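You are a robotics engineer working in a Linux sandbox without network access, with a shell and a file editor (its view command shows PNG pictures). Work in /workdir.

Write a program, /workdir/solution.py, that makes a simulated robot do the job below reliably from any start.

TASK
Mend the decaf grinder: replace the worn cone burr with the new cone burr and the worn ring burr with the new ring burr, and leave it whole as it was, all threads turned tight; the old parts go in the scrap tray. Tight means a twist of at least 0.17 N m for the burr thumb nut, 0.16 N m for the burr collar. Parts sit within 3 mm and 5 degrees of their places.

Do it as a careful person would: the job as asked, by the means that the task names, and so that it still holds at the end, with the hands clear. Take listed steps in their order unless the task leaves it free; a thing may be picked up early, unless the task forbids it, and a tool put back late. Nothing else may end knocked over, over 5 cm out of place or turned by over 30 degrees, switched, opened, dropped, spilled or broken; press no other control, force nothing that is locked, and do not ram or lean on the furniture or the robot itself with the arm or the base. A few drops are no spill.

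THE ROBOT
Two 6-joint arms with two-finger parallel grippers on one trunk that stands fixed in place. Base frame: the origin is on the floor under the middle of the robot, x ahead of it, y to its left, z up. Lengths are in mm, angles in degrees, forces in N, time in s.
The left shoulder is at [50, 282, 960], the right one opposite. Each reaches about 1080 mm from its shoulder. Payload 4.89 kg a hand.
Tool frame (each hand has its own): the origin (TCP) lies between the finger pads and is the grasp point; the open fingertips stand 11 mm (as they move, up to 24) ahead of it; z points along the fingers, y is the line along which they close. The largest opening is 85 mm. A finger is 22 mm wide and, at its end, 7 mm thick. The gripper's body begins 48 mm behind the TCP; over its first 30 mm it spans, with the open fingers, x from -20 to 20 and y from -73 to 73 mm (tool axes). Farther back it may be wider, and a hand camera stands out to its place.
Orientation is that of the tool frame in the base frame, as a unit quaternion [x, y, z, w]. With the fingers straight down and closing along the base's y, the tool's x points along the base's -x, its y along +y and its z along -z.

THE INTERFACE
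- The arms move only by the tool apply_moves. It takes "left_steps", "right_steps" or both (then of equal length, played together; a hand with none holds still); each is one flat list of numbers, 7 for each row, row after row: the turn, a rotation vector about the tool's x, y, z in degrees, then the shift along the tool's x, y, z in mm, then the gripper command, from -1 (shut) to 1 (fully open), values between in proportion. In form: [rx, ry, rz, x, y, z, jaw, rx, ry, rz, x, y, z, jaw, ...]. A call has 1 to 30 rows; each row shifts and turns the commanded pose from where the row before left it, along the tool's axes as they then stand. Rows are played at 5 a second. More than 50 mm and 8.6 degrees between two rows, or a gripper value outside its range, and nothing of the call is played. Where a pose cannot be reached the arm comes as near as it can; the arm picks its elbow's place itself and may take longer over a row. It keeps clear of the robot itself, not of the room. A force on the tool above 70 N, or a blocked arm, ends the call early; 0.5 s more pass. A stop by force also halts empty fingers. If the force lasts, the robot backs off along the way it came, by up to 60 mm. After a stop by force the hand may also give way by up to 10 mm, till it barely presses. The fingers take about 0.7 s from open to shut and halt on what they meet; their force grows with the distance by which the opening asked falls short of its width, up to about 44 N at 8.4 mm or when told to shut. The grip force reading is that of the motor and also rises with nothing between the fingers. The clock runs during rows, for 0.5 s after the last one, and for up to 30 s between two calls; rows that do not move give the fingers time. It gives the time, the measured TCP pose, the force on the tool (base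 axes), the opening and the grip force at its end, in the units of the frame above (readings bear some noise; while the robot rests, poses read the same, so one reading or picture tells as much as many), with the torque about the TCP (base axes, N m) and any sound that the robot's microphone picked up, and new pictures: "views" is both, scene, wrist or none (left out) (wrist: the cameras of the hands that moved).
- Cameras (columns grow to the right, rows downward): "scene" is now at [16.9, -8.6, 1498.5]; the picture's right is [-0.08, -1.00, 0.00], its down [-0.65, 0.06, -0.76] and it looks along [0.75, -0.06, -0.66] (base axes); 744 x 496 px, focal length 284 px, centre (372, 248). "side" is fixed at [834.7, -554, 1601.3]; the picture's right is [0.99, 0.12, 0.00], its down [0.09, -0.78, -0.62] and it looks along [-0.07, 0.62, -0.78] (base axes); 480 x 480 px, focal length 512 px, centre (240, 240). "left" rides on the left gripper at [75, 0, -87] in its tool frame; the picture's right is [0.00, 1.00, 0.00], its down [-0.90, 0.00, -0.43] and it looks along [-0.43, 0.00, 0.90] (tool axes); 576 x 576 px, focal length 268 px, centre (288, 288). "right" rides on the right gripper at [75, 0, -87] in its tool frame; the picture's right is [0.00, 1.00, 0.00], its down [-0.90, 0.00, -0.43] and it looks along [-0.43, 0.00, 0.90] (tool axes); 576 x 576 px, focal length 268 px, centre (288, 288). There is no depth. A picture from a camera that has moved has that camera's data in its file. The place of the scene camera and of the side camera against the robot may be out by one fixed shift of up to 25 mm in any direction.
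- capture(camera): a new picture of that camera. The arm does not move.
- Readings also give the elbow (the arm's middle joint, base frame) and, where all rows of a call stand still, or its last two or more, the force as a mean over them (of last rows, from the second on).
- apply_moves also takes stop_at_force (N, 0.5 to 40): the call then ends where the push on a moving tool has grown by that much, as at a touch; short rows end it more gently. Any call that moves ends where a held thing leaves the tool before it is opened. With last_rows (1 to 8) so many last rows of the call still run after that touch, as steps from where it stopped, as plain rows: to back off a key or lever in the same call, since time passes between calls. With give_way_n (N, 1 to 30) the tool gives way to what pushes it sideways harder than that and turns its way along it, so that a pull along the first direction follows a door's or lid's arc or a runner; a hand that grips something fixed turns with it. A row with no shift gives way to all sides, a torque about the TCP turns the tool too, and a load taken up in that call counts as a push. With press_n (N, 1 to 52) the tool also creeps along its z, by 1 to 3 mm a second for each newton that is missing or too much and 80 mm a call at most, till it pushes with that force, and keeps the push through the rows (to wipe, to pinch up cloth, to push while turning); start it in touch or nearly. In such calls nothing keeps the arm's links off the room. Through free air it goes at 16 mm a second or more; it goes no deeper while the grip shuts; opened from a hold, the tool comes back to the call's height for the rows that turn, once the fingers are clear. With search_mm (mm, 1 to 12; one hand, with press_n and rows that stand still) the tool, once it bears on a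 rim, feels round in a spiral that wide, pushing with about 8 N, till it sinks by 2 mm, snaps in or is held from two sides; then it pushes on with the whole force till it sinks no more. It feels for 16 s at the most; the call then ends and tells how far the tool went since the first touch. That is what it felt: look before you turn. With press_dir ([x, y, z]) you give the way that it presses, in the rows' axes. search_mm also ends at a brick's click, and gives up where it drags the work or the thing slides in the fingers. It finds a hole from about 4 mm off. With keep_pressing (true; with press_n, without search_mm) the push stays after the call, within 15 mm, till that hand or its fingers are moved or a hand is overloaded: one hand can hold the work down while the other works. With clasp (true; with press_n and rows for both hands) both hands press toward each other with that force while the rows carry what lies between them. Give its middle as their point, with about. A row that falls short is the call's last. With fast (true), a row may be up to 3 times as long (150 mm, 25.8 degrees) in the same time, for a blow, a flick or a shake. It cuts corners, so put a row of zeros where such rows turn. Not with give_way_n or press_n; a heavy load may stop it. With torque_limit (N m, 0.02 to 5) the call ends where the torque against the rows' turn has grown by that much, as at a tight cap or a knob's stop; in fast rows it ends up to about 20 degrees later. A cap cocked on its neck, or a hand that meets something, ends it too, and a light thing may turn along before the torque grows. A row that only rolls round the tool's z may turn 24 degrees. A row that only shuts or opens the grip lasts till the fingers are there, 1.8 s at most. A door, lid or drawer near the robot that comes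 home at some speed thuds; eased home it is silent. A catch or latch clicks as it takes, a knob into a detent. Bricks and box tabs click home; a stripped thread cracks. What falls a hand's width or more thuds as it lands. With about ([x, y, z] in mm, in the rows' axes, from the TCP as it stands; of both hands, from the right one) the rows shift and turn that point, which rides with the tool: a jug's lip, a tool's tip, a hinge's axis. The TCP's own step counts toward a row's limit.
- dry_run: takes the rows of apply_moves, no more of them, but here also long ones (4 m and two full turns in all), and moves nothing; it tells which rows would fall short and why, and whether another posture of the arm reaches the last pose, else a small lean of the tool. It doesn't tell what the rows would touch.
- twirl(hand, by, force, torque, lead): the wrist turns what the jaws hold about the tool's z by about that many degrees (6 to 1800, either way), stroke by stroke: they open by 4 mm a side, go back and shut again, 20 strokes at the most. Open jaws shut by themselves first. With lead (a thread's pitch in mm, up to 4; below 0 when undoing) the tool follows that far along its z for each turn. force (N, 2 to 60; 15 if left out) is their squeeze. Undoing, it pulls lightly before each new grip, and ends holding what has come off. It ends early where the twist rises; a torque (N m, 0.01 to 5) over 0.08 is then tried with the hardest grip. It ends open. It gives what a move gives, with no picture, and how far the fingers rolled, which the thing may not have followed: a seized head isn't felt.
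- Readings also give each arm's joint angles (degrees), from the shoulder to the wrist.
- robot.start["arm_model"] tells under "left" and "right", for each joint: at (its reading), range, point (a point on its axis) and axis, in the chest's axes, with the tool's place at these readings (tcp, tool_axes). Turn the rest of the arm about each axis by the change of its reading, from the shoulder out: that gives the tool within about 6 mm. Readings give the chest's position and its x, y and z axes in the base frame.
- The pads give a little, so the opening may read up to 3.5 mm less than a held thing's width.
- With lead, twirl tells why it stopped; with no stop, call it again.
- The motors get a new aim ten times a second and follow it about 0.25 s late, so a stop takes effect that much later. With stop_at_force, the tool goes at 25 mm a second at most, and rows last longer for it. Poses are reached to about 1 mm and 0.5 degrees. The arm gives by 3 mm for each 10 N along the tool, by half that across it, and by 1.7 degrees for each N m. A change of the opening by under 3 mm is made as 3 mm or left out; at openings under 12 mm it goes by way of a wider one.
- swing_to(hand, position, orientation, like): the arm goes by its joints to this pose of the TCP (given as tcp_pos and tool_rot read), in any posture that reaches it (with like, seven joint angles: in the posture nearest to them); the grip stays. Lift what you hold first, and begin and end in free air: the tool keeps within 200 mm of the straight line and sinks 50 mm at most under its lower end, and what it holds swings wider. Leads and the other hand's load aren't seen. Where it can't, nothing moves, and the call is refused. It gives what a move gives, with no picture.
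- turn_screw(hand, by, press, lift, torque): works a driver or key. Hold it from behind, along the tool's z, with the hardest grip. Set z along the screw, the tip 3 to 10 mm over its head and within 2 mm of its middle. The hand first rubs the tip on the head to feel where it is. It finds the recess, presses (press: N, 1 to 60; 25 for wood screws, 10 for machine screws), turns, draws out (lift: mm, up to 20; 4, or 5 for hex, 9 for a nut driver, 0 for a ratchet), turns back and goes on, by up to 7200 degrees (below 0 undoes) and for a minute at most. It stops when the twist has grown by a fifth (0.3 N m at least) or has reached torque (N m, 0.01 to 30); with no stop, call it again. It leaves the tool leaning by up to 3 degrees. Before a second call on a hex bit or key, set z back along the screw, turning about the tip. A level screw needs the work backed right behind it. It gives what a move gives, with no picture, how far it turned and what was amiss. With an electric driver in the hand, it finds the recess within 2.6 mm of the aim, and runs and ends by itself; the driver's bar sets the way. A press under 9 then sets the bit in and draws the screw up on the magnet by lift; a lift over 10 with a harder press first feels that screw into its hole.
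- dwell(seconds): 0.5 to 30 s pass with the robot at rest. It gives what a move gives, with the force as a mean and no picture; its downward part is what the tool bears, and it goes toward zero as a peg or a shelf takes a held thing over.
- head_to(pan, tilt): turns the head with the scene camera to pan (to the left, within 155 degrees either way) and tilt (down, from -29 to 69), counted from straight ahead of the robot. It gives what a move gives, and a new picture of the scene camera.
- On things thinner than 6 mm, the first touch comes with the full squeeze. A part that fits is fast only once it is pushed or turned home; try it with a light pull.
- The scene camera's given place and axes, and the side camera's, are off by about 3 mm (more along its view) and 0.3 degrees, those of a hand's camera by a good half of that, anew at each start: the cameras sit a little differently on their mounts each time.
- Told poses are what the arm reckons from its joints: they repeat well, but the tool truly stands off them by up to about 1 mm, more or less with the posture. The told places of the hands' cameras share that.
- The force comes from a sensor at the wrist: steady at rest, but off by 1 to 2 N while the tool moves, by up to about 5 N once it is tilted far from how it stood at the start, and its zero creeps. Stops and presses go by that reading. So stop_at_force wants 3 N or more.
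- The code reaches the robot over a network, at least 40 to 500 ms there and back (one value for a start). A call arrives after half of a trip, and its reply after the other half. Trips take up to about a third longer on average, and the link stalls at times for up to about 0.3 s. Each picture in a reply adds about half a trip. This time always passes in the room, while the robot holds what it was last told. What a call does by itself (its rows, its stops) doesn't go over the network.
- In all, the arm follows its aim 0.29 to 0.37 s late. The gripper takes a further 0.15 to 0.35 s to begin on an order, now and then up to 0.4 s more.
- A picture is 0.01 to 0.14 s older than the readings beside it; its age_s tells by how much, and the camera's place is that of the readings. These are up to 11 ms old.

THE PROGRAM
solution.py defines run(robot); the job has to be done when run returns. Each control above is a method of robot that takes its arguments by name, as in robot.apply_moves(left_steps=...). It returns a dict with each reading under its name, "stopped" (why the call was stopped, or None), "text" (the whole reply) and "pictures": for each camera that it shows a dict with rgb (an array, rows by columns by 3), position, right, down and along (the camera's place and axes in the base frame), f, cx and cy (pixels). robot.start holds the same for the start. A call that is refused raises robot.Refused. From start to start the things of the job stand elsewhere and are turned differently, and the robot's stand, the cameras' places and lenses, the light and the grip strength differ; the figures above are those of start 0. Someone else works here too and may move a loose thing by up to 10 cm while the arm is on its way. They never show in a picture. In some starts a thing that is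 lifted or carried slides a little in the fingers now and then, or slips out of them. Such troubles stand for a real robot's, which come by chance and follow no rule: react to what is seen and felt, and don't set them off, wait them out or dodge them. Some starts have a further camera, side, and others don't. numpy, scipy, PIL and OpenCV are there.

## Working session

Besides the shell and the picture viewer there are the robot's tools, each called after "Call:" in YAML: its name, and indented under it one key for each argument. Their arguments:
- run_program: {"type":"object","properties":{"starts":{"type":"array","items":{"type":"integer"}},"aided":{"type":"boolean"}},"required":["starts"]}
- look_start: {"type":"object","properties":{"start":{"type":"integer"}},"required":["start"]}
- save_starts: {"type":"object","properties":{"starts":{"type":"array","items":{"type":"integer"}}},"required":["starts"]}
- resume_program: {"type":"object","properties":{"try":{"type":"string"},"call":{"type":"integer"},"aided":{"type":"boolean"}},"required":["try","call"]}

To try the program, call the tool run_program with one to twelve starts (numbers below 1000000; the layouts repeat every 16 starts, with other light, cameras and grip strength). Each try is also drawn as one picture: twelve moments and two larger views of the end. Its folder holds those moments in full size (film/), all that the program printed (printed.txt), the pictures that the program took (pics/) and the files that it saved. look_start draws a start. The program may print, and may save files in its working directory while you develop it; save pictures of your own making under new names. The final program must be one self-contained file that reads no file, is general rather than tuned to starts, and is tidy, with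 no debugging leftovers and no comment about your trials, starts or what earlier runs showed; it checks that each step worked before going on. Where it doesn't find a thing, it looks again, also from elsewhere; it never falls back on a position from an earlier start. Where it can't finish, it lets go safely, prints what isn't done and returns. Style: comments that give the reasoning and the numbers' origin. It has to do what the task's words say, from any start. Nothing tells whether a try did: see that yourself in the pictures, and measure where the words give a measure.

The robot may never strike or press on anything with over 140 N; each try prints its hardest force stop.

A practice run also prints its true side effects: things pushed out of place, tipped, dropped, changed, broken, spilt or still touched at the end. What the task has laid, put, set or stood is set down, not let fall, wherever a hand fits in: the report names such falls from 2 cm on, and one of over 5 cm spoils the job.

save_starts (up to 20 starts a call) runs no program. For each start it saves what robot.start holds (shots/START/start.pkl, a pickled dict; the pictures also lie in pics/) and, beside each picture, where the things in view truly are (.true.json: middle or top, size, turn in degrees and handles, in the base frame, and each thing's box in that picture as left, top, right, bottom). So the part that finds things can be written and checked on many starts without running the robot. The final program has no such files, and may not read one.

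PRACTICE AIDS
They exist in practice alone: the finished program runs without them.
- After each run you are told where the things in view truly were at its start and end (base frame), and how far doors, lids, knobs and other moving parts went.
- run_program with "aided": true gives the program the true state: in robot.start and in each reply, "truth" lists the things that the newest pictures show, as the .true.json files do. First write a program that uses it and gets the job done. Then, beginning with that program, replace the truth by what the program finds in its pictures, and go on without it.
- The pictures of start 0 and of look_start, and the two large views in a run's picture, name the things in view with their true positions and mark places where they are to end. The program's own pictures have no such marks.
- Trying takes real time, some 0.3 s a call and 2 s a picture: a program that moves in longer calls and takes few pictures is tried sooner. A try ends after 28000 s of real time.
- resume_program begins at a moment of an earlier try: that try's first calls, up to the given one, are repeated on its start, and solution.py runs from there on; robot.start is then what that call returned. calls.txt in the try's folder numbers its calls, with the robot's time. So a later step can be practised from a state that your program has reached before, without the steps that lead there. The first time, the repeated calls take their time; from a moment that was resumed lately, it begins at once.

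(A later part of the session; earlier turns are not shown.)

```bash
cd /workdir && cat src/00_head.py src/10_arm.py
```

```text
"""Changes both burrs of the decaf grinder.

The order is the leaflet's: collar off, worn ring out, nut off, worn cone out, then
new cone, nut, new ring, collar. Everything is found by fitting the parts' outlines
to the hand cameras' pictures. One hand does all the work on the grinder; the other
only fetches or clears away what that hand can't reach.
"""

import copy
import functools

import cv2
import numpy as np
from scipy import ndimage
from scipy.spatial.transform import Rotation


# ---------------------------------------------------------------- geometry

UP = np.array([0.0, 0.0, 1.0])
FLIP = np.diag([-1.0, 1.0, -1.0])        # fingers straight down, closing along y


def unit(v):
    v = np.asarray(v, float)
    return v / max(np.linalg.norm(v), 1e-12)


def turn(axis, degrees):
    return Rotation.from_rotvec(unit(axis) * np.radians(degrees)).as_matrix()


def wrap(degrees, period=360.0):
    return (degrees + period / 2) % period - period / 2


def heading(degrees):
    return np.array([np.cos(np.radians(degrees)), np.sin(np.radians(degrees)), 0.0])


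def tilt_to(axis):
    """The shortest rotation that takes UP to axis."""
    c = np.cross(UP, axis)
    if np.linalg.norm(c) < 1e-9:
        return np.eye(3) if axis[2] > 0 else turn([1, 0, 0], 180)
    return turn(c, np.degrees(np.arctan2(np.linalg.norm(c), axis[2])))


def angle_between(a, b):
    return float(np.degrees(np.arccos(np.clip(np.dot(unit(a), unit(b)), -1, 1))))


def down(yaw=0.0, lean=0.0):
    """Tool pointing down. At yaw 0 the camera is on the robot's side; a lean
    swings the fingers away from the camera's side, about the closing line."""
    return turn(UP, yaw) @ FLIP @ turn([0, 1, 0], -lean)


def yaw_of(R):
    flat = tilt_to(-R[:, 2]).T @ R
    return float(np.degrees(np.arctan2(-flat[1, 0], -flat[0, 0])))


def tip_ahead(width):
    """How far the fingertips stand ahead of the TCP: each swings on a 57.5 mm
    link, which gives the stated 11 mm when open and 24 mm when nearly shut."""
    return np.sqrt(57.5 ** 2 - (37.0 - (85.4 - width) / 2) ** 2) - 33.0


class Trouble(Exception):
    """A step did not work and can't be put right."""


class Setback(Trouble):
    """A step did not work, but a new look and a new try may mend that."""


# ---------------------------------------------------------------- the arms

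class Arm:
    """One hand: its readings, its reach and its plain moves."""

    def __init__(self, link, name):
        self.link, self.name = link, name
        start = link.reading
        joints = start["arm_model"][name]
        point, axis = np.array(joints["point"]), np.array(joints["axis"])
        self.base = point[0] + start["chest position"]
        self.side = 1.0 if name == "left" else -1.0
        across = axis[1]

        def in_plane(v):
            return np.linalg.norm(v - across * (v @ across))

        self.offset = abs((point[5] - point[0]) @ across)
        self.length = in_plane(point[3] - point[1]) + in_plane(point[4] - point[3])
        self.wrist = abs((point[6] - point[5]) @ axis[5])
        self.tool = abs((joints["tcp"] - point[5]) @ axis[6])
        self.opening, self.load, self.parked = self.width, None, False
        self.rest = np.array([560.0, 380.0 * self.side, 1080.0])    # high, and out of the other's way
        self.camera = HandCamera()

    pos = property(lambda self: np.array(self.link.reading[self.name + "_tcp_pos"], float))
    rot = property(lambda self: Rotation.from_quat(self.link.reading[self.name + "_tool_rot"]).as_matrix())
    width = property(lambda self: self.link.reading[self.name + "_grip_width"])
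    force = property(lambda self: np.array(self.link.reading[self.name + "_ft_force"], float))
    twist = property(lambda self: self.link.reading[self.name + "_torque"][2])

    def bearing(self, p):
        """The direction of the arm's plane when its wrist is over p."""
        d = p[:2] - self.base[:2]
        inward = np.arcsin(min(1.0, self.offset / np.linalg.norm(d)))
        return float(np.degrees(np.arctan2(d[1], d[0]) + self.side * inward))

    def wrist_at(self, p, R):
        """The middles of the last two joint housings, and the direction of the arm's plane."""
        last = p - self.tool * R[:, 2]
        ahead = heading(self.bearing(last))
        x, y, z = R[:, 2]
        link = unit((x * ahead[0] + y * ahead[1]) * UP - z * ahead)
        return last, last - self.wrist * link, ahead

    def spare_reach(self, p, R):
        """How many mm the arm is short of full stretch at this pose."""
        _, wrist, ahead = self.wrist_at(p, R)
        return self.length - np.hypot((wrist - self.base) @ ahead, wrist[2] - self.base[2])

    def body(self, p, R, width):
        """Points on the hand and on the wrist's housings, which are some 110 mm thick."""
        last, wrist, ahead = self.wrist_at(p, R)
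        forearm = wrist + self.side * self.offset * np.array([-ahead[1], ahead[0], 0.0])
        return np.concatenate([p + hand_points(round(width)) @ R.T] + [c + 55 * BALL for c in (last, wrist, forearm)])

    def roll(self, p, R):
        """About the last joint's angle, which may be 175 degrees either way."""
        return wrap(yaw_of(R) - self.bearing(p - self.tool * R[:, 2]))

    def between(self, a, b, mm, degrees):
        """Poses from a to b. The yaw goes the way round that the wrist allows."""
        (p0, R0), (p1, R1) = a, b
        y0, y1 = (self.roll(p, R) + self.bearing(p - self.tool * R[:, 2]) for p, R in (a, b))
        swing = angle_between(R0[:, 2], R1[:, 2]) + abs(y1 - y0)
        n = int(max(1, np.ceil(np.linalg.norm(p1 - p0) / mm), np.ceil(swing / degrees)))
        return [(p0 + (p1 - p0) * t,
                 tilt_to(-unit(R0[:, 2] * (1 - t) + R1[:, 2] * t)) @ down(y0 + (y1 - y0) * t))
                for t in np.arange(1, n + 1) / n]

    def play(self, rows, **options):
        """Plays rows of turn and shift; returns why it stopped, or None."""
        jaw = float(np.clip(self.opening / 42.5 - 1, -1, 1))
        for i in range(0, len(rows), 30):
            steps = [float(v) for row in rows[i:i + 30] for v in (*row, jaw)]
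            stopped = self.link.call("apply_moves", **{self.name + "_steps": steps}, **options)["stopped"]
            if stopped:
                return stopped
        return None

    def follow(self, poses, mm=30.0, **options):
        """Moves through the poses in straight lines, mm to a row."""
        rows, here = [], (self.pos, self.rot)
        for pose in poses:
            for p, R in self.between(here, pose, mm, 7.5):
                rows.append([*Rotation.from_matrix(here[1].T @ R).as_rotvec(degrees=True),
                             *(here[1].T @ (p - here[0]))])
                here = (p, R)
        if "stop_at_force" not in options:
            rows.append([0] * 6)         # lets the arm catch up before it is read
        return self.play(rows, **options)

    def settle(self, p, R, within=0.25):
        """Takes out the millimetre or so by which a long move misses."""
        for _ in range(5):
            off = Rotation.from_matrix(self.rot.T @ R).magnitude()
            if np.linalg.norm(self.pos - p) < within and np.degrees(off) < within:
                break
            self.follow([(p, R)])

    def jaws(self, opening):
        self.opening = opening
        self.play([[0] * 6])
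        return self.width

    def picture(self, hidden=()):
        """A new view; hidden are further solids in the tool's axes that are in its way."""
        picture = self.link.call("capture", camera=self.name)["pictures"][self.name]
        return View(picture, self.camera, self.pos, self.rot, self.width, hidden)


class Link:
    """The robot and its newest readings."""

    def __init__(self, robot):
        self.robot, self.reading = robot, dict(robot.start)

    def call(self, control, **arguments):
        self.reading.update(getattr(self.robot, control)(**arguments))
        return self.reading
```

```bash
cd /workdir && cat src/20_vision.py src/30_things.py
```

```text
# ---------------------------------------------------------------- seeing

class HandCamera:
    """What is known of the error in a hand camera's told pose: a shift (mm) and
    a turn (degrees) in the tool's axes, and how sure each is."""

    def __init__(self):
        self.reset()

    def reset(self):
        self.error = np.zeros(6)
        self.sureness = np.diag([1 / 1.5] * 3 + [1 / 0.17] * 3) ** 2    # as the robot's notes state


def sample(image, uv):
    """Bilinear reading of an image at points of any array shape."""
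    flat = np.nan_to_num(uv).reshape(-1, 2).astype(np.float32)
    n = len(flat)
    rows = -(-n // 1024)
    flat = np.resize(flat, (rows, 1024, 2))
    got = cv2.remap(image, flat[..., 0], flat[..., 1], cv2.INTER_LINEAR, borderMode=cv2.BORDER_CONSTANT)
    return got.reshape(rows * 1024, -1)[:n].reshape(uv.shape[:-1] + image.shape[2:])


class View:
    """A hand camera's picture, with its edges worked out."""

    def __init__(self, picture, camera, tcp, tool, width, hidden=()):
        self.camera, self.tcp, self.tool = camera, tcp, tool
        self.told = np.array(picture["position"], float)
        self.axes = np.array([picture[k] for k in ("right", "down", "along")], float)
        self.f = picture["f"]
        self.middle = np.array([picture["cx"], picture["cy"]]) - 0.5
        self.rgb = np.asarray(picture["rgb"], np.float32)
        smooth = cv2.GaussianBlur(self.rgb, (0, 0), 0.8)
        self.slope = np.dstack([cv2.Sobel(smooth, cv2.CV_32F, *d, scale=1 / 8) for d in ((1, 0), (0, 1))])
        # Slopes count against the local brightness, so that an edge weighs the same in shadow.
        self.light = cv2.GaussianBlur(self.rgb.mean(2), (0, 0), 2.0) + 15
        gx, gy = (self.slope[..., i:i + 3] / self.light[..., None] for i in (0, 3))
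        xx, yy, xy = (gx * gx).mean(2), (gy * gy).mean(2), (gx * gy).mean(2)
        self.free = self.unmasked(width, hidden)
        # Edge direction as a doubled angle: 1 along a clear edge, 0 on average in grain or clutter.
        self.grain = np.dstack([xx - yy, 2 * xy]) * (self.free / (xx + yy + 0.015 ** 2))[..., None]

    def pose(self, error=None):
        error = self.camera.error if error is None else error
        twist = Rotation.from_rotvec(self.tool @ np.radians(error[3:])).as_matrix()
        return self.told + self.tool @ error[:3], self.axes @ twist.T

    eye = property(lambda self: self.pose()[0])

    def from_tool(self):
        """The same view in the tool's own frame, for what the hand holds."""
        own = copy.copy(self)
        own.told, own.axes = (self.told - self.tcp) @ self.tool, self.axes @ self.tool
        own.tcp, own.tool = np.zeros(3), np.eye(3)
        return own

    def project(self, points, error=None):
        eye, axes = self.pose(error)
        d = (points - eye) @ axes.T
        return self.middle + self.f * d[..., :2] / np.maximum(d[..., 2:], 1.0)

    def on_level(self, uv, z):
        """Where the rays through these pixels meet the level z."""
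        eye, axes = self.pose()
        uv = np.asarray(uv, float)
        ray = np.concatenate([(uv - self.middle) / self.f, np.ones(uv.shape[:-1] + (1,))], -1) @ axes
        return eye + ray * (z - eye[2]) / np.minimum(ray[..., 2:], -1e-3)

    def unmasked(self, width, hidden):
        """1 where the hand's own fingers and body are not in the way."""
        free = np.ones(self.rgb.shape[:2], np.float32)
        free[:2], free[-2:], free[:, :2], free[:, -2:] = 0, 0, 0, 0
        for corners in [*hand_blocks(width)[:6], block((-33, 33), (-30, 30), (-64, -65)), *hidden]:
            uv = self.project(self.tcp + corners @ self.tool.T)
            cv2.fillConvexPoly(free, cv2.convexHull(np.round(uv).astype(np.int32)), 0)
        return cv2.erode(free, np.ones((5, 5), np.uint8))

    def normals(self, points, tangents):
        uv = self.project(points)
        along = self.project(points + 0.1 * tangents) - uv
        along /= np.maximum(np.linalg.norm(along, axis=-1, keepdims=True), 1e-9)
        return uv, np.stack([-along[..., 1], along[..., 0]], -1)

    def agreement(self, points, tangents, shifts):
        """For each shift of an outline: how well the picture's edges run along it
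        (sum over its points), and how many of its points can be seen."""
        _, n = self.normals(points, tangents)
        doubled = np.stack([n[:, 0] ** 2 - n[:, 1] ** 2, 2 * n[:, 0] * n[:, 1]], -1).astype(np.float32)
        uv = self.project(points + shifts[:, None])
        return (sample(self.grain, uv) * doubled).sum((1, 2)), sample(self.free, uv).sum(1)

    def nearest_edges(self, points, tangents, reach):
        """For each point of an outline: the edge across it within reach pixels,
        the edge's normal, and a weight that is 0 where there is none."""
        uv, n = self.normals(points, tangents)
        steps = np.arange(-reach - 0.5, reach + 0.75, 0.5)
        line = uv[:, None] + steps[:, None] * n[:, None]
        gx, gy = sample(self.slope[..., :3].copy(), line), sample(self.slope[..., 3:].copy(), line)
        nx, ny = n[:, 0, None, None], n[:, 1, None, None]
        across = np.sqrt(((gx * nx + gy * ny) ** 2).mean(2))
        along = np.sqrt(((gx * ny - gy * nx) ** 2).mean(2))
        a, b, c = across[:, :-2], across[:, 1:-1], across[:, 2:]
        peak = (b >= a) & (b > c) & (b > 1.7 * along[:, 1:-1])
        merit = np.where(peak, np.sqrt(b), 0) * np.exp(-(steps[1:-1] / reach) ** 2)
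        i, k = np.arange(len(uv)), merit.argmax(1)
        a, b, c = a[i, k], b[i, k], c[i, k]
        offset = steps[k + 1] + 0.25 * np.clip((a - c) / np.minimum(a - 2 * b + c, -1e-6), -1, 1)
        contrast = (b / (sample(self.light, uv) + 1)) ** 2
        weight = (merit[i, k] > 0) * contrast / (contrast + 0.025 ** 2) * (sample(self.free, uv) > 0.99)
        return uv + offset[:, None] * n, n, weight


def block(x, y, z):
    return np.array([[a, b, c] for a in x for b in y for c in z], float)


def hand_blocks(width):
    """The hand as boxes in the tool's axes: pads, finger links, knuckles, body,
    and last the wrist and the camera."""
    tip, half = tip_ahead(width), width / 2
    blocks = []
    for s in (-1, 1):
        blocks += [block((-11, 11), (s * half, s * (half + 7)), (tip, tip - 38)),
                   block((-8, 8), (s * (half + 7), s * (half + 14)), (tip - 6, tip - 38)),
                   block((-19, 19), (s * (half + 4), s * (half + 31)), (tip - 37, -48))]
    return blocks + [block((-20, 20), (-half - 31, half + 31), (-48, -78)),
                     block((-38, 38), (-38, 38), (-62, -78)),
                     block((-42, 42), (-42, 42), (-78, -300)),
                     block((42, 103), (-24, 24), (-74, -125))]


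@functools.lru_cache(maxsize=None)
def hand_points(width):
    """Points on the faces of those boxes, closest at the fingertips."""
    faces = []
    for corners in hand_blocks(width):
        low, high = corners.min(0), corners.max(0)
        spacing = 5 + max(0, -high[2]) / 6
        points = block(*(np.linspace(a, b, int((b - a) / spacing) + 2) for a, b in zip(low, high)))
        faces.append(points[((points == low) | (points == high)).any(1)])
    return np.concatenate(faces)


BALL = np.array([unit(v) for v in block(*[(-1, 0, 1)] * 3) if v.any()])


def circle(radius, z, count=48):
    a = np.arange(count) * 2 * np.pi / count
    return (np.stack([radius * np.cos(a), radius * np.sin(a), np.full(count, z)], -1),
            np.stack([-np.sin(a), np.cos(a), np.zeros(count)], -1))


def line(a, b, count):
    a, b = np.array(a, float), np.array(b, float)
    return a + (b - a) * ((np.arange(count) + 0.5) / count)[:, None], np.tile(unit(b - a), (count, 1))


def joined(pieces):
    return np.concatenate([p for p, _ in pieces]), np.concatenate([t for _, t in pieces])


class Shape:
    """A turned part. Its profile is (radius, height) from its foot up; bores are
    the radii of the hole at its foot and its top."""

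    def __init__(self, profile, bores):
        self.profile, self.bores = np.array(profile, float), bores
        self.radius, self.height = self.profile[:, 0].max(), self.profile[-1, 1]

    def inside(self, points, margin=0.0):
        r, z = np.hypot(points[..., 0], points[..., 1]), points[..., 2]
        return ((z > -margin) & (z < self.height + margin)
                & (r < np.interp(z, self.profile[:, 1], self.profile[:, 0]) + margin))

    def outline(self, eye):
        """The edges seen from eye, both in the part's own axes: rims and flanks."""
        pieces = [circle(self.profile[-1, 0], self.height), circle(self.bores[1], self.height, 36),
                  circle(*self.profile[0], 36), circle(self.bores[0], 0.0, 24)]
        far, toward = np.hypot(*eye[:2]), np.degrees(np.arctan2(eye[1], eye[0]))
        for (r0, z0), (r1, z1) in zip(self.profile, self.profile[1:]):
            if z1 - z0 < 1:
                pieces.append(circle(*max((r0, z0), (r1, z1)), 36))
                continue
            cosine = (r0 + (r1 - r0) * (eye[2] - z0) / (z1 - z0)) / max(far, 1e-6)
            for s in (-1, 1) if abs(cosine) < 1 else ():
                out = heading(toward + s * np.degrees(np.arccos(cosine)))
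                pieces.append(line(r0 * out + z0 * UP, r1 * out + z1 * UP, int((z1 - z0) / 3) + 1))
        points, tangents = joined(pieces)
        rays = (eye - points) / np.linalg.norm(eye - points, axis=1, keepdims=True)
        hidden = self.inside(points[:, None] + np.arange(1.0, 40.0, 1.5)[:, None] * rays[:, None], -0.3).any(1)
        return points[~hidden], tangents[~hidden]


def grid(half, step):
    """Level shifts on a square or oblong grid, as an array of rows by columns."""
    x, y = (np.arange(-int(h / step), int(h / step) + 1) * step for h in np.broadcast_to(half, 2))
    return np.stack([*np.meshgrid(x, y, indexing="ij"), np.zeros((len(x), len(y)))], -1)


def scan(outline, foot, R, views, shifts, slack=0):
    """The mean agreement of an outline with the views at each shift of a grid.
    Each view may be out by slack cells."""
    total, count = 0.0, 0.0
    for view in views:
        own, tangents = outline(R.T @ (view.eye - foot))
        if len(own):
            got, seen = (a.reshape(shifts.shape[:2]) for a in
                         view.agreement(foot + own @ R.T, tangents @ R.T, shifts.reshape(-1, 3)))
            total = total + ndimage.maximum_filter(got / len(own), 2 * slack + 1)
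            count = count + seen / len(own)
    return total / np.maximum(count, 0.8) + np.zeros(shifts.shape[:2])


def best_shift(outline, foot, R, views, half, step):
    shifts = grid(half, step)
    score = scan(outline, foot, R, views, shifts)
    at = np.unravel_index(score.argmax(), score.shape)
    return foot + shifts[at], float(score[at])


def fit(outline, foot, R, views, loose=(5, 5, 1, 1, 1, 0), reaches=(4, 3, 2, 2, 1.5), learn=False):
    """Moves a thing till its outline lies on the edges in the views.

    foot and R are its pose; loose says how far that may be out: along and about
    the base axes, in mm and degrees. With learn, the camera's error is fitted
    too and kept. Returns the pose and the share of the outline that is met."""
    camera = views[0].camera
    prior = np.zeros((12, 12))
    prior[:6, :6] = np.diag(1 / np.maximum(loose, 1e-3) ** 2)
    prior[6:, 6:] = camera.sureness if learn else np.eye(6) * 1e6
    x, known = np.zeros(12), camera.error.copy()

    def posed(x):
        return foot + x[:3], Rotation.from_rotvec(np.radians(x[3:6])).as_matrix() @ R

    for reach in reaches:
        normal, pull, met, seen = prior.copy(), -prior @ x, 0.0, 0.0
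        p, Q = posed(x)
        for view in views:
            own, tangents = outline(Q.T @ (view.eye - p))
            if not len(own):
                continue
            edge, n, weight = view.nearest_edges(p + own @ Q.T, tangents @ Q.T, reach)

            def misses(x):
                p, Q = posed(x)
                error = known + x[6:] if view.camera is camera else None
                return ((edge - view.project(p + own @ Q.T, error)) * n).sum(1)

            miss = misses(x)
            J = np.stack([(miss - misses(x + 0.01 * e)) / 0.01 for e in np.eye(12)[:12 if learn else 6]], 1)
            J = np.pad(J, ((0, 0), (0, 12 - J.shape[1])))
            met += (weight * (np.abs(miss) < 1.0)).sum()
            seen += sample(view.free, edge).sum()
            weight = weight / (1 + (2.5 * miss / reach) ** 2)
            normal += J.T @ (J * weight[:, None])
            pull += J.T @ (weight * miss)
        x += np.linalg.solve(normal, pull)
        if learn:
            camera.error = known + x[6:]
    if learn:
        camera.sureness = np.linalg.inv(np.linalg.inv(normal)[6:, 6:])
    return (*posed(x), met / max(seen, 20.0))


def calibrate(outline, foot, views):
    """Learns a camera's error from views of one upright thing of known height, with
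    the wrist rolled differently: the error turns with the hand, the thing does not."""
    camera, level = views[0].camera, np.eye(3)
    rows, seems = [np.eye(5)[2:] * 0.2], [np.zeros(3)]
    for view in views:
        seen = best_shift(outline, foot, level, [view], 12, 0.4)[0]
        ray = seen + outline(view.eye - seen)[0].mean(0) - view.eye
        rows.append(np.hstack([np.eye(2), np.outer(ray[:2] / ray[2], view.tool[2]) - view.tool[:2]]))
        seems.append(seen[:2])
    x = np.linalg.lstsq(np.vstack(rows), np.concatenate(seems), rcond=None)[0]
    camera.error[:3] += x[2:]
    foot, _, met = fit(outline, np.array([*x[:2], foot[2]]), level, views, (5, 5, 0.2, 0, 0, 0),
                       (3, 2, 2, 1.5, 1.5), learn=True)
    return foot, met

# ---------------------------------------------------------------- the things
# All sizes are in mm, measured on pictures of the parts. Heights on the grinder
# count from the board that it stands on.

CONE = Shape([(14.3, 0), (14.3, 3), (9.1, 18), (9.1, 26)], (5.3, 5.3))
RING = Shape([(22.8, 0), (22.8, 24)], (15.5, 18.85))
NUT = Shape([(8.7, 0), (8.7, 4.4), (12.75, 4.5), (12.6, 13.5), (12.05, 15)], (4.45, 4.45))
COLLAR = Shape([(29.7, 0), (29.8, 26.2), (23.8, 26.3), (23.8, 38)], (27.0, 20.5))

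BOARD = np.array([255.0, 580.0])
BOARD_THICK = 12.0
TRAY = np.array([110.0, 130.0])
TRAY_RIM, TRAY_FLOOR = 25.0, 4.0
BODY = np.array([110.0, 120.0])          # the slots lie along its first side
BODY_TOP = 70.0
BURR_SEAT, COLLAR_SEAT, NUT_SEAT = 76.0, 78.0, 102.0
HOLDER_TOP, SHAFT_TOP, NUT_TOP = 86.0, 114.0, 117.0
FLANGE, HOLDER, SHAFT = 36.0, 27.0, 5.0  # radii
TAB_OUT, TAB_TOP = 26.0, 18.0            # the ring's two tabs lie along its x


def rectangle(size, z, corner, spacing):
    """The straight parts of a level rectangle with rounded corners."""
    a, b = np.asarray(size) / 2
    return [piece for s in (-1, 1) for piece in (
        line([s * a, corner - b, z], [s * a, b - corner, z], int(2 * b / spacing)),
        line([corner - a, s * b, z], [a - corner, s * b, z], int(2 * a / spacing)))]


def tray_outline(eye):
    return joined(rectangle(TRAY, TRAY_RIM, 14, 4))


def nut_outline(eye):
    """The nut's top as it shows against the dark collar, its knurl included."""
    return joined([circle(12.4, NUT.height), circle(NUT.bores[1], NUT.height, 36)])


def head_outline(eye):
    """The nut's and the collar's top rims, on the whole grinder."""
    top = COLLAR_SEAT + COLLAR.height
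    return joined([circle(12.4, NUT_TOP), circle(NUT.bores[1], NUT_TOP, 16),
                   circle(COLLAR.profile[-1, 0], top), circle(COLLAR.bores[1], top)])


def body_outline(eye, rounding=14.0):
    """The skyline of the grinder's rounded body, and the top of its chute."""
    half = np.array([*BODY / 2, BODY_TOP / 2 - 2]) - rounding
    middle, axes = (BODY_TOP / 2 + 2) * UP, np.eye(3)
    pieces = [line([-12, -76, 45], [12, -76, 45], 10)] + [line([x, -76, 45], [x, -66, 45], 8) for x in (-12, 12)]
    for k in range(3):
        for s, t in ((1, 1), (1, -1), (-1, 1), (-1, -1)):
            a, b = s * axes[k - 1], t * axes[k - 2]
            edge = middle + (a + b) * half
            to_eye = np.array([(eye - edge) @ a, (eye - edge) @ b])
            for sign in (-1, 1) if np.linalg.norm(to_eye) > rounding else ():
                angle = np.arctan2(to_eye[1], to_eye[0]) + sign * np.arccos(rounding / np.linalg.norm(to_eye))
                if np.cos(angle) > 0 and np.sin(angle) > 0:
                    at = edge + rounding * (np.cos(angle) * a + np.sin(angle) * b)
                    pieces.append(line(at - 0.9 * half * axes[k], at + 0.9 * half * axes[k], int(half[k] / 2)))
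    points, tangents = joined(pieces)
    rays = points[:, None] + np.linspace(0.01, 0.7, 70)[:, None] * (eye - points)[:, None]
    hidden = COLLAR.inside(rays - COLLAR_SEAT * UP, 3.0) | (np.abs(rays - middle) < half + rounding / 2).all(-1)
    return points[~hidden.any(1)], tangents[~hidden.any(1)]


def colour_spots(view, colour, least):
    """The pixels of each patch of brass or red in a view."""
    r, g, b = np.moveaxis(cv2.GaussianBlur(view.rgb, (0, 0), 1.0) + 4, 2, 0)
    mask = {"brass": (g > 1.45 * b) & (r > 1.05 * g) & (r < 1.75 * g) & (r > 45),
            "red": (r > 1.9 * g) & (g < 1.45 * b) & (r > 45)}[colour] & (view.free > 0)
    count, labels, stats, _ = cv2.connectedComponentsWithStats(mask.astype(np.uint8))
    return [np.argwhere(labels == i)[:, ::-1] for i in range(1, count) if stats[i, 4] >= least]


def find_grinder(views):
    """The foot of the grinder's axis. The leaflet shows brass nuts too, but only
    the real one has round, level rims of the right size in every view."""
    best, foot = 0.0, None
    for view in views:
        spots = [s for s in colour_spots(view, "brass", 40) if len(s) < 2 * np.prod(np.ptp(s, axis=0)) and len(s) < 3000]
        for spot in spots:
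            distance = 2 * NUT.radius * view.f / np.ptp(spot, axis=0).max()
            ray = unit(view.on_level(spot.mean(0), view.eye[2] - 100) - view.eye)
            for far in np.arange(0.6, 1.5, 0.015) * distance:
                at, shifts = view.eye + far * ray - NUT_TOP * UP, grid(4, 1.0)
                score = np.mean([scan(head_outline, at, np.eye(3), [v], shifts).max() for v in views])
                if score > best:
                    best, foot = score, at
    return foot, best


def best_turn(outline, foot, yaws, views, half, step, slack=0, allowed=None):
    """The place, yaw and agreement at which an upright outline suits best."""
    best, shifts = (foot, 0.0, -1.0), grid(half, step)
    for yaw in yaws:
        score = scan(outline, foot, turn(UP, yaw), views, shifts, slack)
        if allowed:
            score = np.where(allowed(foot + shifts, yaw), score, -1.0)
        at = np.unravel_index(score.argmax(), score.shape)
        if score[at] > best[2]:
            best = (foot + shifts[at], float(yaw), float(score[at]))
    return best


def find_tray(views, level):
    best = (None, 0.0, 0.0)
    for view in views:
        for spot in colour_spots(view, "red", 1500):
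            flat = view.on_level(spot, level + TRAY_RIM)[:, :2].astype(np.float32)
            middle, size, yaw = cv2.minAreaRect(flat)
            if min(size) > 50 and max(size) < 190:
                yaws = [yaw + a + b for a in (0, 90) for b in range(-8, 9, 2)]
                found = best_turn(tray_outline, np.array([*middle, level]), yaws, views, 30, 1.5, 1)
                best = max(best, found, key=lambda f: f[2])
    return best


def find_board(views, grinder, tray):
    """The board's middle, yaw and score. It carries the grinder and the tray, and
    along all four sides it is less blue than the table beside it."""
    step, best = 2.0, (None, 0.0, -1.0)
    shifts, (a, b) = grid((260, 520), step), np.round(BOARD / 2 / step).astype(int)
    blues = [np.dstack([np.log(cv2.GaussianBlur(v.rgb[..., 2], (0, 0), 0.8) + 10), v.free]) for v in views]
    for yaw in np.arange(-15, 15.1, 0.5):
        places = (grinder + tray) / 2 + shifts @ turn(UP, yaw).T
        flat = np.array([sample(blue, v.project(places)) for blue, v in zip(blues, views)])
        sides = []
        for k, across, along in ((0, a, b), (1, b, a)):
            ahead, behind = np.roll(flat, -1, k + 1), np.roll(flat, 1, k + 1)
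            seen = np.minimum(ahead[..., 1], behind[..., 1]) > 0.99
            rise = (np.tanh((ahead - behind)[..., 0] / 0.05) * seen).sum(0) / np.maximum(seen.sum(0), 1)
            rise = ndimage.uniform_filter1d(rise, 2 * along - 15, axis=1 - k, mode="constant")
            sides += [np.roll(ndimage.maximum_filter1d(s * rise, 2, axis=k), -s * across, k) for s in (-1, 1)]
        score = np.mean(sides, axis=0)
        for p in (grinder, tray):
            score[(np.abs((p - places) @ turn(UP, yaw))[..., :2] > BOARD / 2 - 30).any(-1)] = -1
        at = np.unravel_index(score.argmax(), score.shape)
        best = max(best, (places[at], float(yaw), float(score[at])), key=lambda f: f[2])
    # Soft shade beside the board widens that step; the sharp edges then fix its place.
    middle, yaw, _ = best_turn(lambda eye: joined(rectangle(BOARD, 0.0, 15, 8)), best[0],
                               best[1] + np.arange(-2, 2.1, 0.25), views, (6, 20), 1.0, 1)
    return middle, yaw, best[2]


def resting(shape, axis):
    """How far above its support a part's middle is, with its axis this way."""
    r, z = shape.profile.T
    return -((z - shape.height / 2) * axis[2] - r * np.hypot(*axis[:2])).min()


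def tilted(tilt, count):
    return [np.cos(np.radians(tilt)) * UP + np.sin(np.radians(tilt)) * heading(a)
            for a in np.arange(count) * 360 / count]


def busy_places(views, places, step):
    """For a grid of places: how much they show edges of all directions, as a part
    does and as bare board, a shadow's edge or the board's rim do not."""
    total, count = 0.0, 0.0
    for view in views:
        uv = view.project(places)
        grain = sample(view.grain, uv)
        layers = np.dstack([grain, np.linalg.norm(grain, axis=-1), sample(view.free, uv)])
        soft = ndimage.gaussian_filter(layers, (8 / step, 8 / step, 0))
        total = total + soft[..., 2] - np.linalg.norm(soft[..., :2], axis=-1)
        count = count + soft[..., 3]
    return total / np.maximum(count, 1.0)


def guess_pose(shape, axes, views, support, half, step, slack):
    """The best (agreement, foot, R) of a part with one of these axes that rests near
    support. It counts by the two views that show it best: it may be hidden in others."""
    best, shifts = (-1.0, None, None), grid(half, step)
    views = [v for v in views if sample(v.free, v.project(support[None] + shape.height / 2 * UP))[0] > 0.5]
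    for axis in axes if views else ():
        R = tilt_to(axis)
        foot = support + resting(shape, axis) * UP - axis * shape.height / 2
        scores = np.sort([scan(shape.outline, foot, R, [v], shifts, slack) for v in views], axis=0)
        score = ndimage.gaussian_filter(scores[-2:].mean(0), 0.5 * slack)
        at = np.unravel_index(score.argmax(), score.shape)
        best = max(best, (float(score[at]), foot + shifts[at], R), key=lambda g: g[0])
    return best


def find_tabs(foot, R, views):
    """R, spun about the ring's axis till the tabs lie along its x, and how many times
    better that spin suits than any other. All else on the ring looks the same from one
    degree to the next; a tab is a patch 14 degrees wide that differs from both sides."""
    section = np.array([(r, TAB_TOP) for r in np.linspace(24, TAB_OUT, 8)]
                       + [(TAB_OUT, z) for z in np.arange(1, TAB_TOP, 1.5)])
    own = section[:, :1, None] * circle(1.0, 0.0, 360)[0] + section[:, 1:, None] * UP
    total, count = 0.0, 0.0
    for view in views:
        eye, uv = R.T @ (view.eye - foot), view.project(foot + own @ R.T)
        rays = own[:, :, None] + np.linspace(0.02, 0.3, 20)[:, None] * (eye - own)[:, :, None]
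        seen = ~RING.inside(rays, 0.7).any(-1) & (sample(view.free, uv) > 0.99)
        seen = seen & np.roll(seen, 11, 1) & np.roll(seen, -11, 1)
        grey = np.log(sample(cv2.GaussianBlur(view.rgb.mean(2), (0, 0), 0.6), uv) + 15)
        soft = ndimage.uniform_filter1d(grey, 5, axis=1, mode="wrap")
        patch = np.maximum((soft - np.roll(soft, 13, 1)) * (soft - np.roll(soft, -13, 1)), 0)
        step = np.abs(np.roll(grey, 2, 1) - np.roll(grey, -2, 1))
        signs = np.minimum(np.sqrt([patch, np.roll(step, 7, 1) * np.roll(step, -7, 1)]), 0.25).sum(0)
        total, count = total + (signs * seen).sum(0), count + seen.sum(0)
    score = (total[:180] + total[180:]) / np.maximum(count[:180] + count[180:], 12)
    score = ndimage.gaussian_filter1d(score, 2, mode="wrap")
    spin = score.argmax()
    rival = score[np.abs(wrap(np.arange(180) - spin, 180)) > 22].max()
    return R @ turn(UP, spin), score[spin] / max(rival, 1e-3)
```

```bash
cd /workdir && cat src/40_bench.py
```

```text
# ---------------------------------------------------------------- the bench

class Part:
    """One of the six loose parts, and what is known of where it is."""

    def __init__(self, name, shape, seat, waist, tip_heights, pitch=0.0, lead_in=0.0):
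        self.name, self.shape, self.seat = name, shape, seat
        self.waist = waist                       # its width where the fingers take it
        self.tip_heights = tip_heights           # how far above its foot their tips may be
        self.pitch, self.lead_in = pitch, lead_in    # not yet screwed on, it rests lead_in high
        self.opening = waist + 15
        self.radius = TAB_OUT if shape is RING else shape.radius
        self.foot, self.R = None, np.eye(3)
        self.fitted = self.fell = False
        self.hold = None                         # its foot and axes in the tool's, while held

    middle = property(lambda self: self.foot + self.R[:, 2] * self.shape.height / 2)

    def hold_for(self, spin, lean, tip_height):
        tool = down(spin, lean)
        return (tip_ahead(self.waist) * tool[:, 2] - tip_height * UP) @ tool, tool.T

    def skin(self, foot, R, margin=0.0):
        heights = np.linspace(-margin, self.shape.height + margin, 4)
        rings = [circle(r, z, 16)[0] for z in heights for r in (self.radius + margin, self.radius / 2, 0.0)]
        return foot + np.concatenate(rings) @ R.T

    def backing(self, hold):
        """How far the tool has to draw back for the fingertips to be well clear of it."""
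        return tip_ahead(self.waist) - self.skin(*hold)[:, 2].min() + 6


def tool_pose(hold, foot, R):
    tool = R @ hold[1].T
    return foot - tool @ hold[0], tool


def outside(d):
    """The distance to a solid from the distances past its faces; below 0 inside."""
    return np.linalg.norm(np.maximum(d, 0), axis=-1) + np.minimum(d.max(-1), 0)


def box_distance(points, foot, yaw, size, height):
    return outside(np.abs((points - foot - height / 2 * UP) @ turn(UP, yaw)) - np.array([*size, height]) / 2)


def drum_distance(points, foot, R, radius, height):
    x, y, z = np.moveaxis((points - foot) @ R, -1, 0)
    return outside(np.stack([np.hypot(x, y) - radius, np.abs(z - height / 2) - height / 2], -1))


def cheapest(options, further):
    """Of (cost, choice) pairs: the least sum with further(choice), which is slow to
    work out and gives a cost of 0 or more and a result. Returns sum and result."""
    best = (np.inf, None)
    for cost, choice in sorted(options, key=lambda o: o[0]):
        if cost >= best[0] - 0.5:
            break
        more, result = further(choice)
        if cost + more < best[0]:
            best = (cost + more, result)
    return best


class Bench:
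    """Where everything stands, and how a hand can get at it."""

    def __init__(self, parts):
        self.parts, self.strays = parts, []      # strays: places where something unknown lies
        self.grinder = self.board = self.tray = None
        self.grinder_yaw = self.board_yaw = self.tray_yaw = 0.0

    level = property(lambda self: self.grinder[2])

    def inset(self, points, middle, yaw, size):
        """How far inside a level rectangle the points are."""
        return -outside(np.abs((points - middle) @ turn(UP, yaw))[..., :2] - size / 2)

    def on_board(self, points):
        return self.inset(points, self.board, self.board_yaw, BOARD)

    def in_tray(self, points):
        return self.inset(points, self.tray, self.tray_yaw, TRAY)

    def on_body(self, points):
        return self.inset(points, self.grinder, self.grinder_yaw, BODY)

    def off_axis(self, point):
        return np.hypot(*(point - self.grinder)[:2])

    def ground(self, points):
        """The points, dropped on to whatever is under them."""
        z = np.select([self.on_body(points) > 0, self.in_tray(points) > 0, self.on_board(points) > 0],
                      [BODY_TOP, TRAY_FLOOR, 0.0], -BOARD_THICK)
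        return points + (self.level + z - points[..., 2])[..., None] * UP

    def standing(self, points, skip):
        """The distances to the things that stand about."""
        level, chute = np.eye(3), self.grinder + turn(UP, self.grinder_yaw) @ [0, -68, 0]
        d = [box_distance(points, self.grinder, self.grinder_yaw, BODY + 4, BODY_TOP - 10),
             box_distance(points, chute, self.grinder_yaw, (90, 4), 45),      # its switch
             box_distance(points, chute, self.grinder_yaw, (28, 22), 47)]
        d += [drum_distance(points, p.foot, p.R, p.radius, p.shape.height) for p in self.parts
              if p is not skip and p.foot is not None and p.hold is None and not p.fitted]
        d += [drum_distance(points, s, level, 28, 35) for s in self.strays]
        if self.tray is not None:
            wall = np.abs(self.in_tray(points) - 3) - 3
            d.append(outside(np.stack([wall, points[..., 2] - self.level - TRAY_RIM], -1)))
        if self.board is not None:
            # The leaflet, 290 high, stands 15 behind the board and leans back by 1 in 4.
            x, _, z = np.moveaxis((points - self.board) @ turn(UP, self.board_yaw), -1, 0)
            d.append(outside(np.stack([BOARD[0] / 2 + 15 + z / 4 - x, z - 290], -1)))
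        return np.min(d, axis=0)

    def room(self, points, skip=None):
        """The least distance to what a part may rest on, which is known to a millimetre,
        and the least distance to what stands about."""
        level = np.eye(3)
        d = [points[:, 2] - self.level + BOARD_THICK,
             box_distance(points, self.grinder, self.grinder_yaw, BODY, BODY_TOP)]
        d += [drum_distance(points, self.grinder, level, r, top)
              for r, top in ((FLANGE, BURR_SEAT), (HOLDER, HOLDER_TOP), (SHAFT, SHAFT_TOP))]
        d += [drum_distance(points, p.foot, p.R, p.radius, p.shape.height)
              for p in self.parts if p is not skip and p.fitted]
        if self.board is not None:
            d += [box_distance(points, self.board - BOARD_THICK * UP, self.board_yaw, BOARD + 10, BOARD_THICK),
                  box_distance(points, self.tray, self.tray_yaw, TRAY, TRAY_FLOOR)]
        return np.min(d), self.standing(points, skip).min()

    def clearance(self, arm, p, R):
        """The room round an arm at this pose, with what it carries."""
        points = arm.body(p, R, arm.width)
        if arm.load:
            points = np.concatenate([points, p + arm.load.skin(*arm.load.hold) @ R.T])
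        return min(self.room(points))

    def route(self, arm, goal):
        """Poses that lead to goal: up, across and down, as low as leaves 12 mm all round."""
        ends = [(arm.pos, arm.rot), goal]
        own = np.concatenate([hand_points(round(arm.width))] + ([arm.load.skin(*arm.load.hold)] if arm.load else []))
        tight = [self.clearance(arm, *end) for end in ends]

        def via(p, R, height):
            p = p + max(0.0, self.level + height - (p + own @ R.T)[:, 2].min()) * UP
            while arm.spare_reach(p, R) < 0.5:
                p = p - 3 * heading(arm.bearing(p))
            return p, R

        def lack(path):
            poses = [q for a, b in zip(ends[:1] + path, path) for q in arm.between(a, b, 10, 12)]
            worst = 0.0
            for p, R in poses:
                wanted = min(12, *(t + 0.15 * np.linalg.norm(p - end[0]) - 0.5 for t, end in zip(tight, ends)))
                got = self.clearance(arm, p, R)
                if got < min(2, min(tight) - 0.5) or arm.spare_reach(p, R) < -8:
                    return np.inf, None
                worst = max(worst, wanted - got)
            return 30 * worst, path

        # 50 mm is above any loose part, also one that someone has moved unseen.
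        cost, path = cheapest([(h, [via(*end, h) for end in ends] + [goal]) for h in (50, 75, 100, 135, 170, 220)], lack)
        if path is None:
            raise Setback("no clear way for the %s hand" % arm.name)
        return path

    def vantage(self, arm, target, distance, yaw, aside=0.0):
        """A clear pose from which the camera sees target, as near and as upright as may be.
        The target is that far ahead of the TCP, and aside toward the camera."""
        ahead, options = arm.bearing(target), []
        for more in (0, 15, 30, 50, 75, 105, 140, 200):
            for lean in range(0, 50, 3):
                R = turn(heading(ahead - 90), lean) @ down(ahead + yaw)
                p = target - R @ [aside, 0, distance + more]
                if arm.spare_reach(p, R) > 5:
                    options.append((more + 2 * lean, (p, R)))
        pose = cheapest(options, lambda pose: (0 if self.clearance(arm, *pose) > 12 else np.inf, pose))[1]
        if pose is None:
            raise Setback("the %s hand can't get a view" % arm.name)
        return pose

    def lift(self, foot):
        """How far straight up a part has to go from here to be free."""
        top = NUT_TOP + 2 if self.off_axis(foot) < FLANGE else TRAY_RIM + 10 if self.in_tray(foot) > 0 else 15
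        return max(self.level + top - foot[2], 8.0)

    def stretch(self, arm, part, hold, foot, R):
        """What it costs in reach, tilt and roll to hold a part at this pose."""
        p, tool = tool_pose(hold, foot, R)
        reach = min(arm.spare_reach(q, tool) for q in (p, p + self.lift(foot) * UP, p - 25 * tool[:, 2]))
        roll, tilt = abs(arm.roll(p, tool)), angle_between(tool[:, 2], -UP)
        return np.inf if reach < 0.5 or roll > 155 or tilt > 56 else max(0, 12 - reach) + roll / 30 + tilt / 4

    def crowding(self, arm, part, hold, foot, R):
        """What it costs in lack of room for the fingers, shut or open and drawing back."""
        p, tool = tool_pose(hold, foot, R)
        way = np.linspace(p, p - part.backing(hold) * tool[:, 2], 3)
        points = np.concatenate([arm.body(p, tool, part.waist)] + [arm.body(q, tool, part.opening) for q in way])
        under, beside = self.room(points, part)
        return np.inf if min(under, beside) < 1.4 else 2 * max(0, 10 - beside)

    def spots(self, part, goal, arms):
        """Places for a part, each with its cost: its seat, in the tray, or free board in
        reach of these arms."""
        if goal == "seat":
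            return [(0.0, self.grinder + (part.seat + part.lead_in) * UP)]
        if goal == "tray":
            own = grid(TRAY / 2 - part.radius - 10, 4).reshape(-1, 3)
            places = self.tray + TRAY_FLOOR * UP + own @ turn(UP, self.tray_yaw).T
            # The ring goes a little to one end, which leaves the other for the cone.
            costs = np.linalg.norm(own - [0, 14 if part.shape is RING else -30, 0], axis=1) / 5
            wanted = 14
        else:
            places = self.board + grid(BOARD / 2 - part.radius - 10, 8).reshape(-1, 3) @ turn(UP, self.board_yaw).T
            places = places[self.in_tray(places) < 0]
            reach = np.array([[arm.spare_reach(p + 60 * UP, FLIP) for arm in arms] for p in places])
            costs = (np.maximum(30 - reach, 0).sum(1) / 4 + np.linalg.norm(places - self.grinder, axis=1) / 40
                     + np.maximum(part.radius + 35 - self.on_board(places), 0) / 3)
            wanted = 55
        free = self.standing(places + 10 * UP, part) - part.radius
        costs = np.where(free > 4, costs + np.maximum(wanted - free, 0), np.inf)
        chosen = []
        for i in np.argsort(costs):
            if len(chosen) < 12 and costs[i] < np.inf and all(np.linalg.norm(places[i] - p) > wanted / 2 for _, p in chosen):
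                chosen.append((costs[i], places[i]))
        return [(cost - chosen[0][0], p) for cost, p in chosen]

    def placing(self, arm, part, hold, spots):
        """The cost, and the part's foot and axes, of the best way to set it down at a spot."""
        options = []
        for cost, foot in spots:
            keyed = part.shape is RING and self.off_axis(foot) < 1
            for spin in self.grinder_yaw + np.arange(0, 360, 180 if keyed else 15):
                pose = (foot, turn(UP, spin))
                options.append((cost + self.stretch(arm, part, hold, *pose), pose))
        return cheapest(options, lambda pose: (self.crowding(arm, part, hold, *pose), pose))

    def taking(self, arms, part, spots, most_lean):
        """The cost, the arm and the hold of the best way to take a part to one of the spots."""
        # A ring is taken across its plain wall; its tabs stay within 40 degrees of the tool's x.
        spins = [s for s in range(0, 360, 10) if part.shape is not RING or abs(wrap(s, 180)) <= 40]
        leans = [0] if part.pitch and part.fitted else [a for a in range(-50, 51, 5) if abs(a) <= most_lean]
        options, placings = [], {}
        for arm in arms:
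            for spin in spins:
                for lean in leans:
                    hold = part.hold_for(spin, lean, part.tip_heights[0])
                    cost = abs(lean) / 2 + self.stretch(arm, part, hold, part.foot, part.R)
                    options += [(cost + h - part.tip_heights[0], (arm, spin, lean, h)) for h in part.tip_heights]

        def further(choice):
            arm, spin, lean, height = choice
            hold = part.hold_for(spin, lean, height)
            key = (arm, spin % 180 if part.shape is RING and len(spots) == 1 else 0, lean, height)
            cost = self.crowding(arm, part, hold, part.foot, part.R)
            if cost < np.inf and key not in placings:
                placings[key] = self.placing(arm, part, hold, spots)[0]
            return cost + placings.get(key, np.inf), (arm, hold)

        return cheapest(options, further)
```

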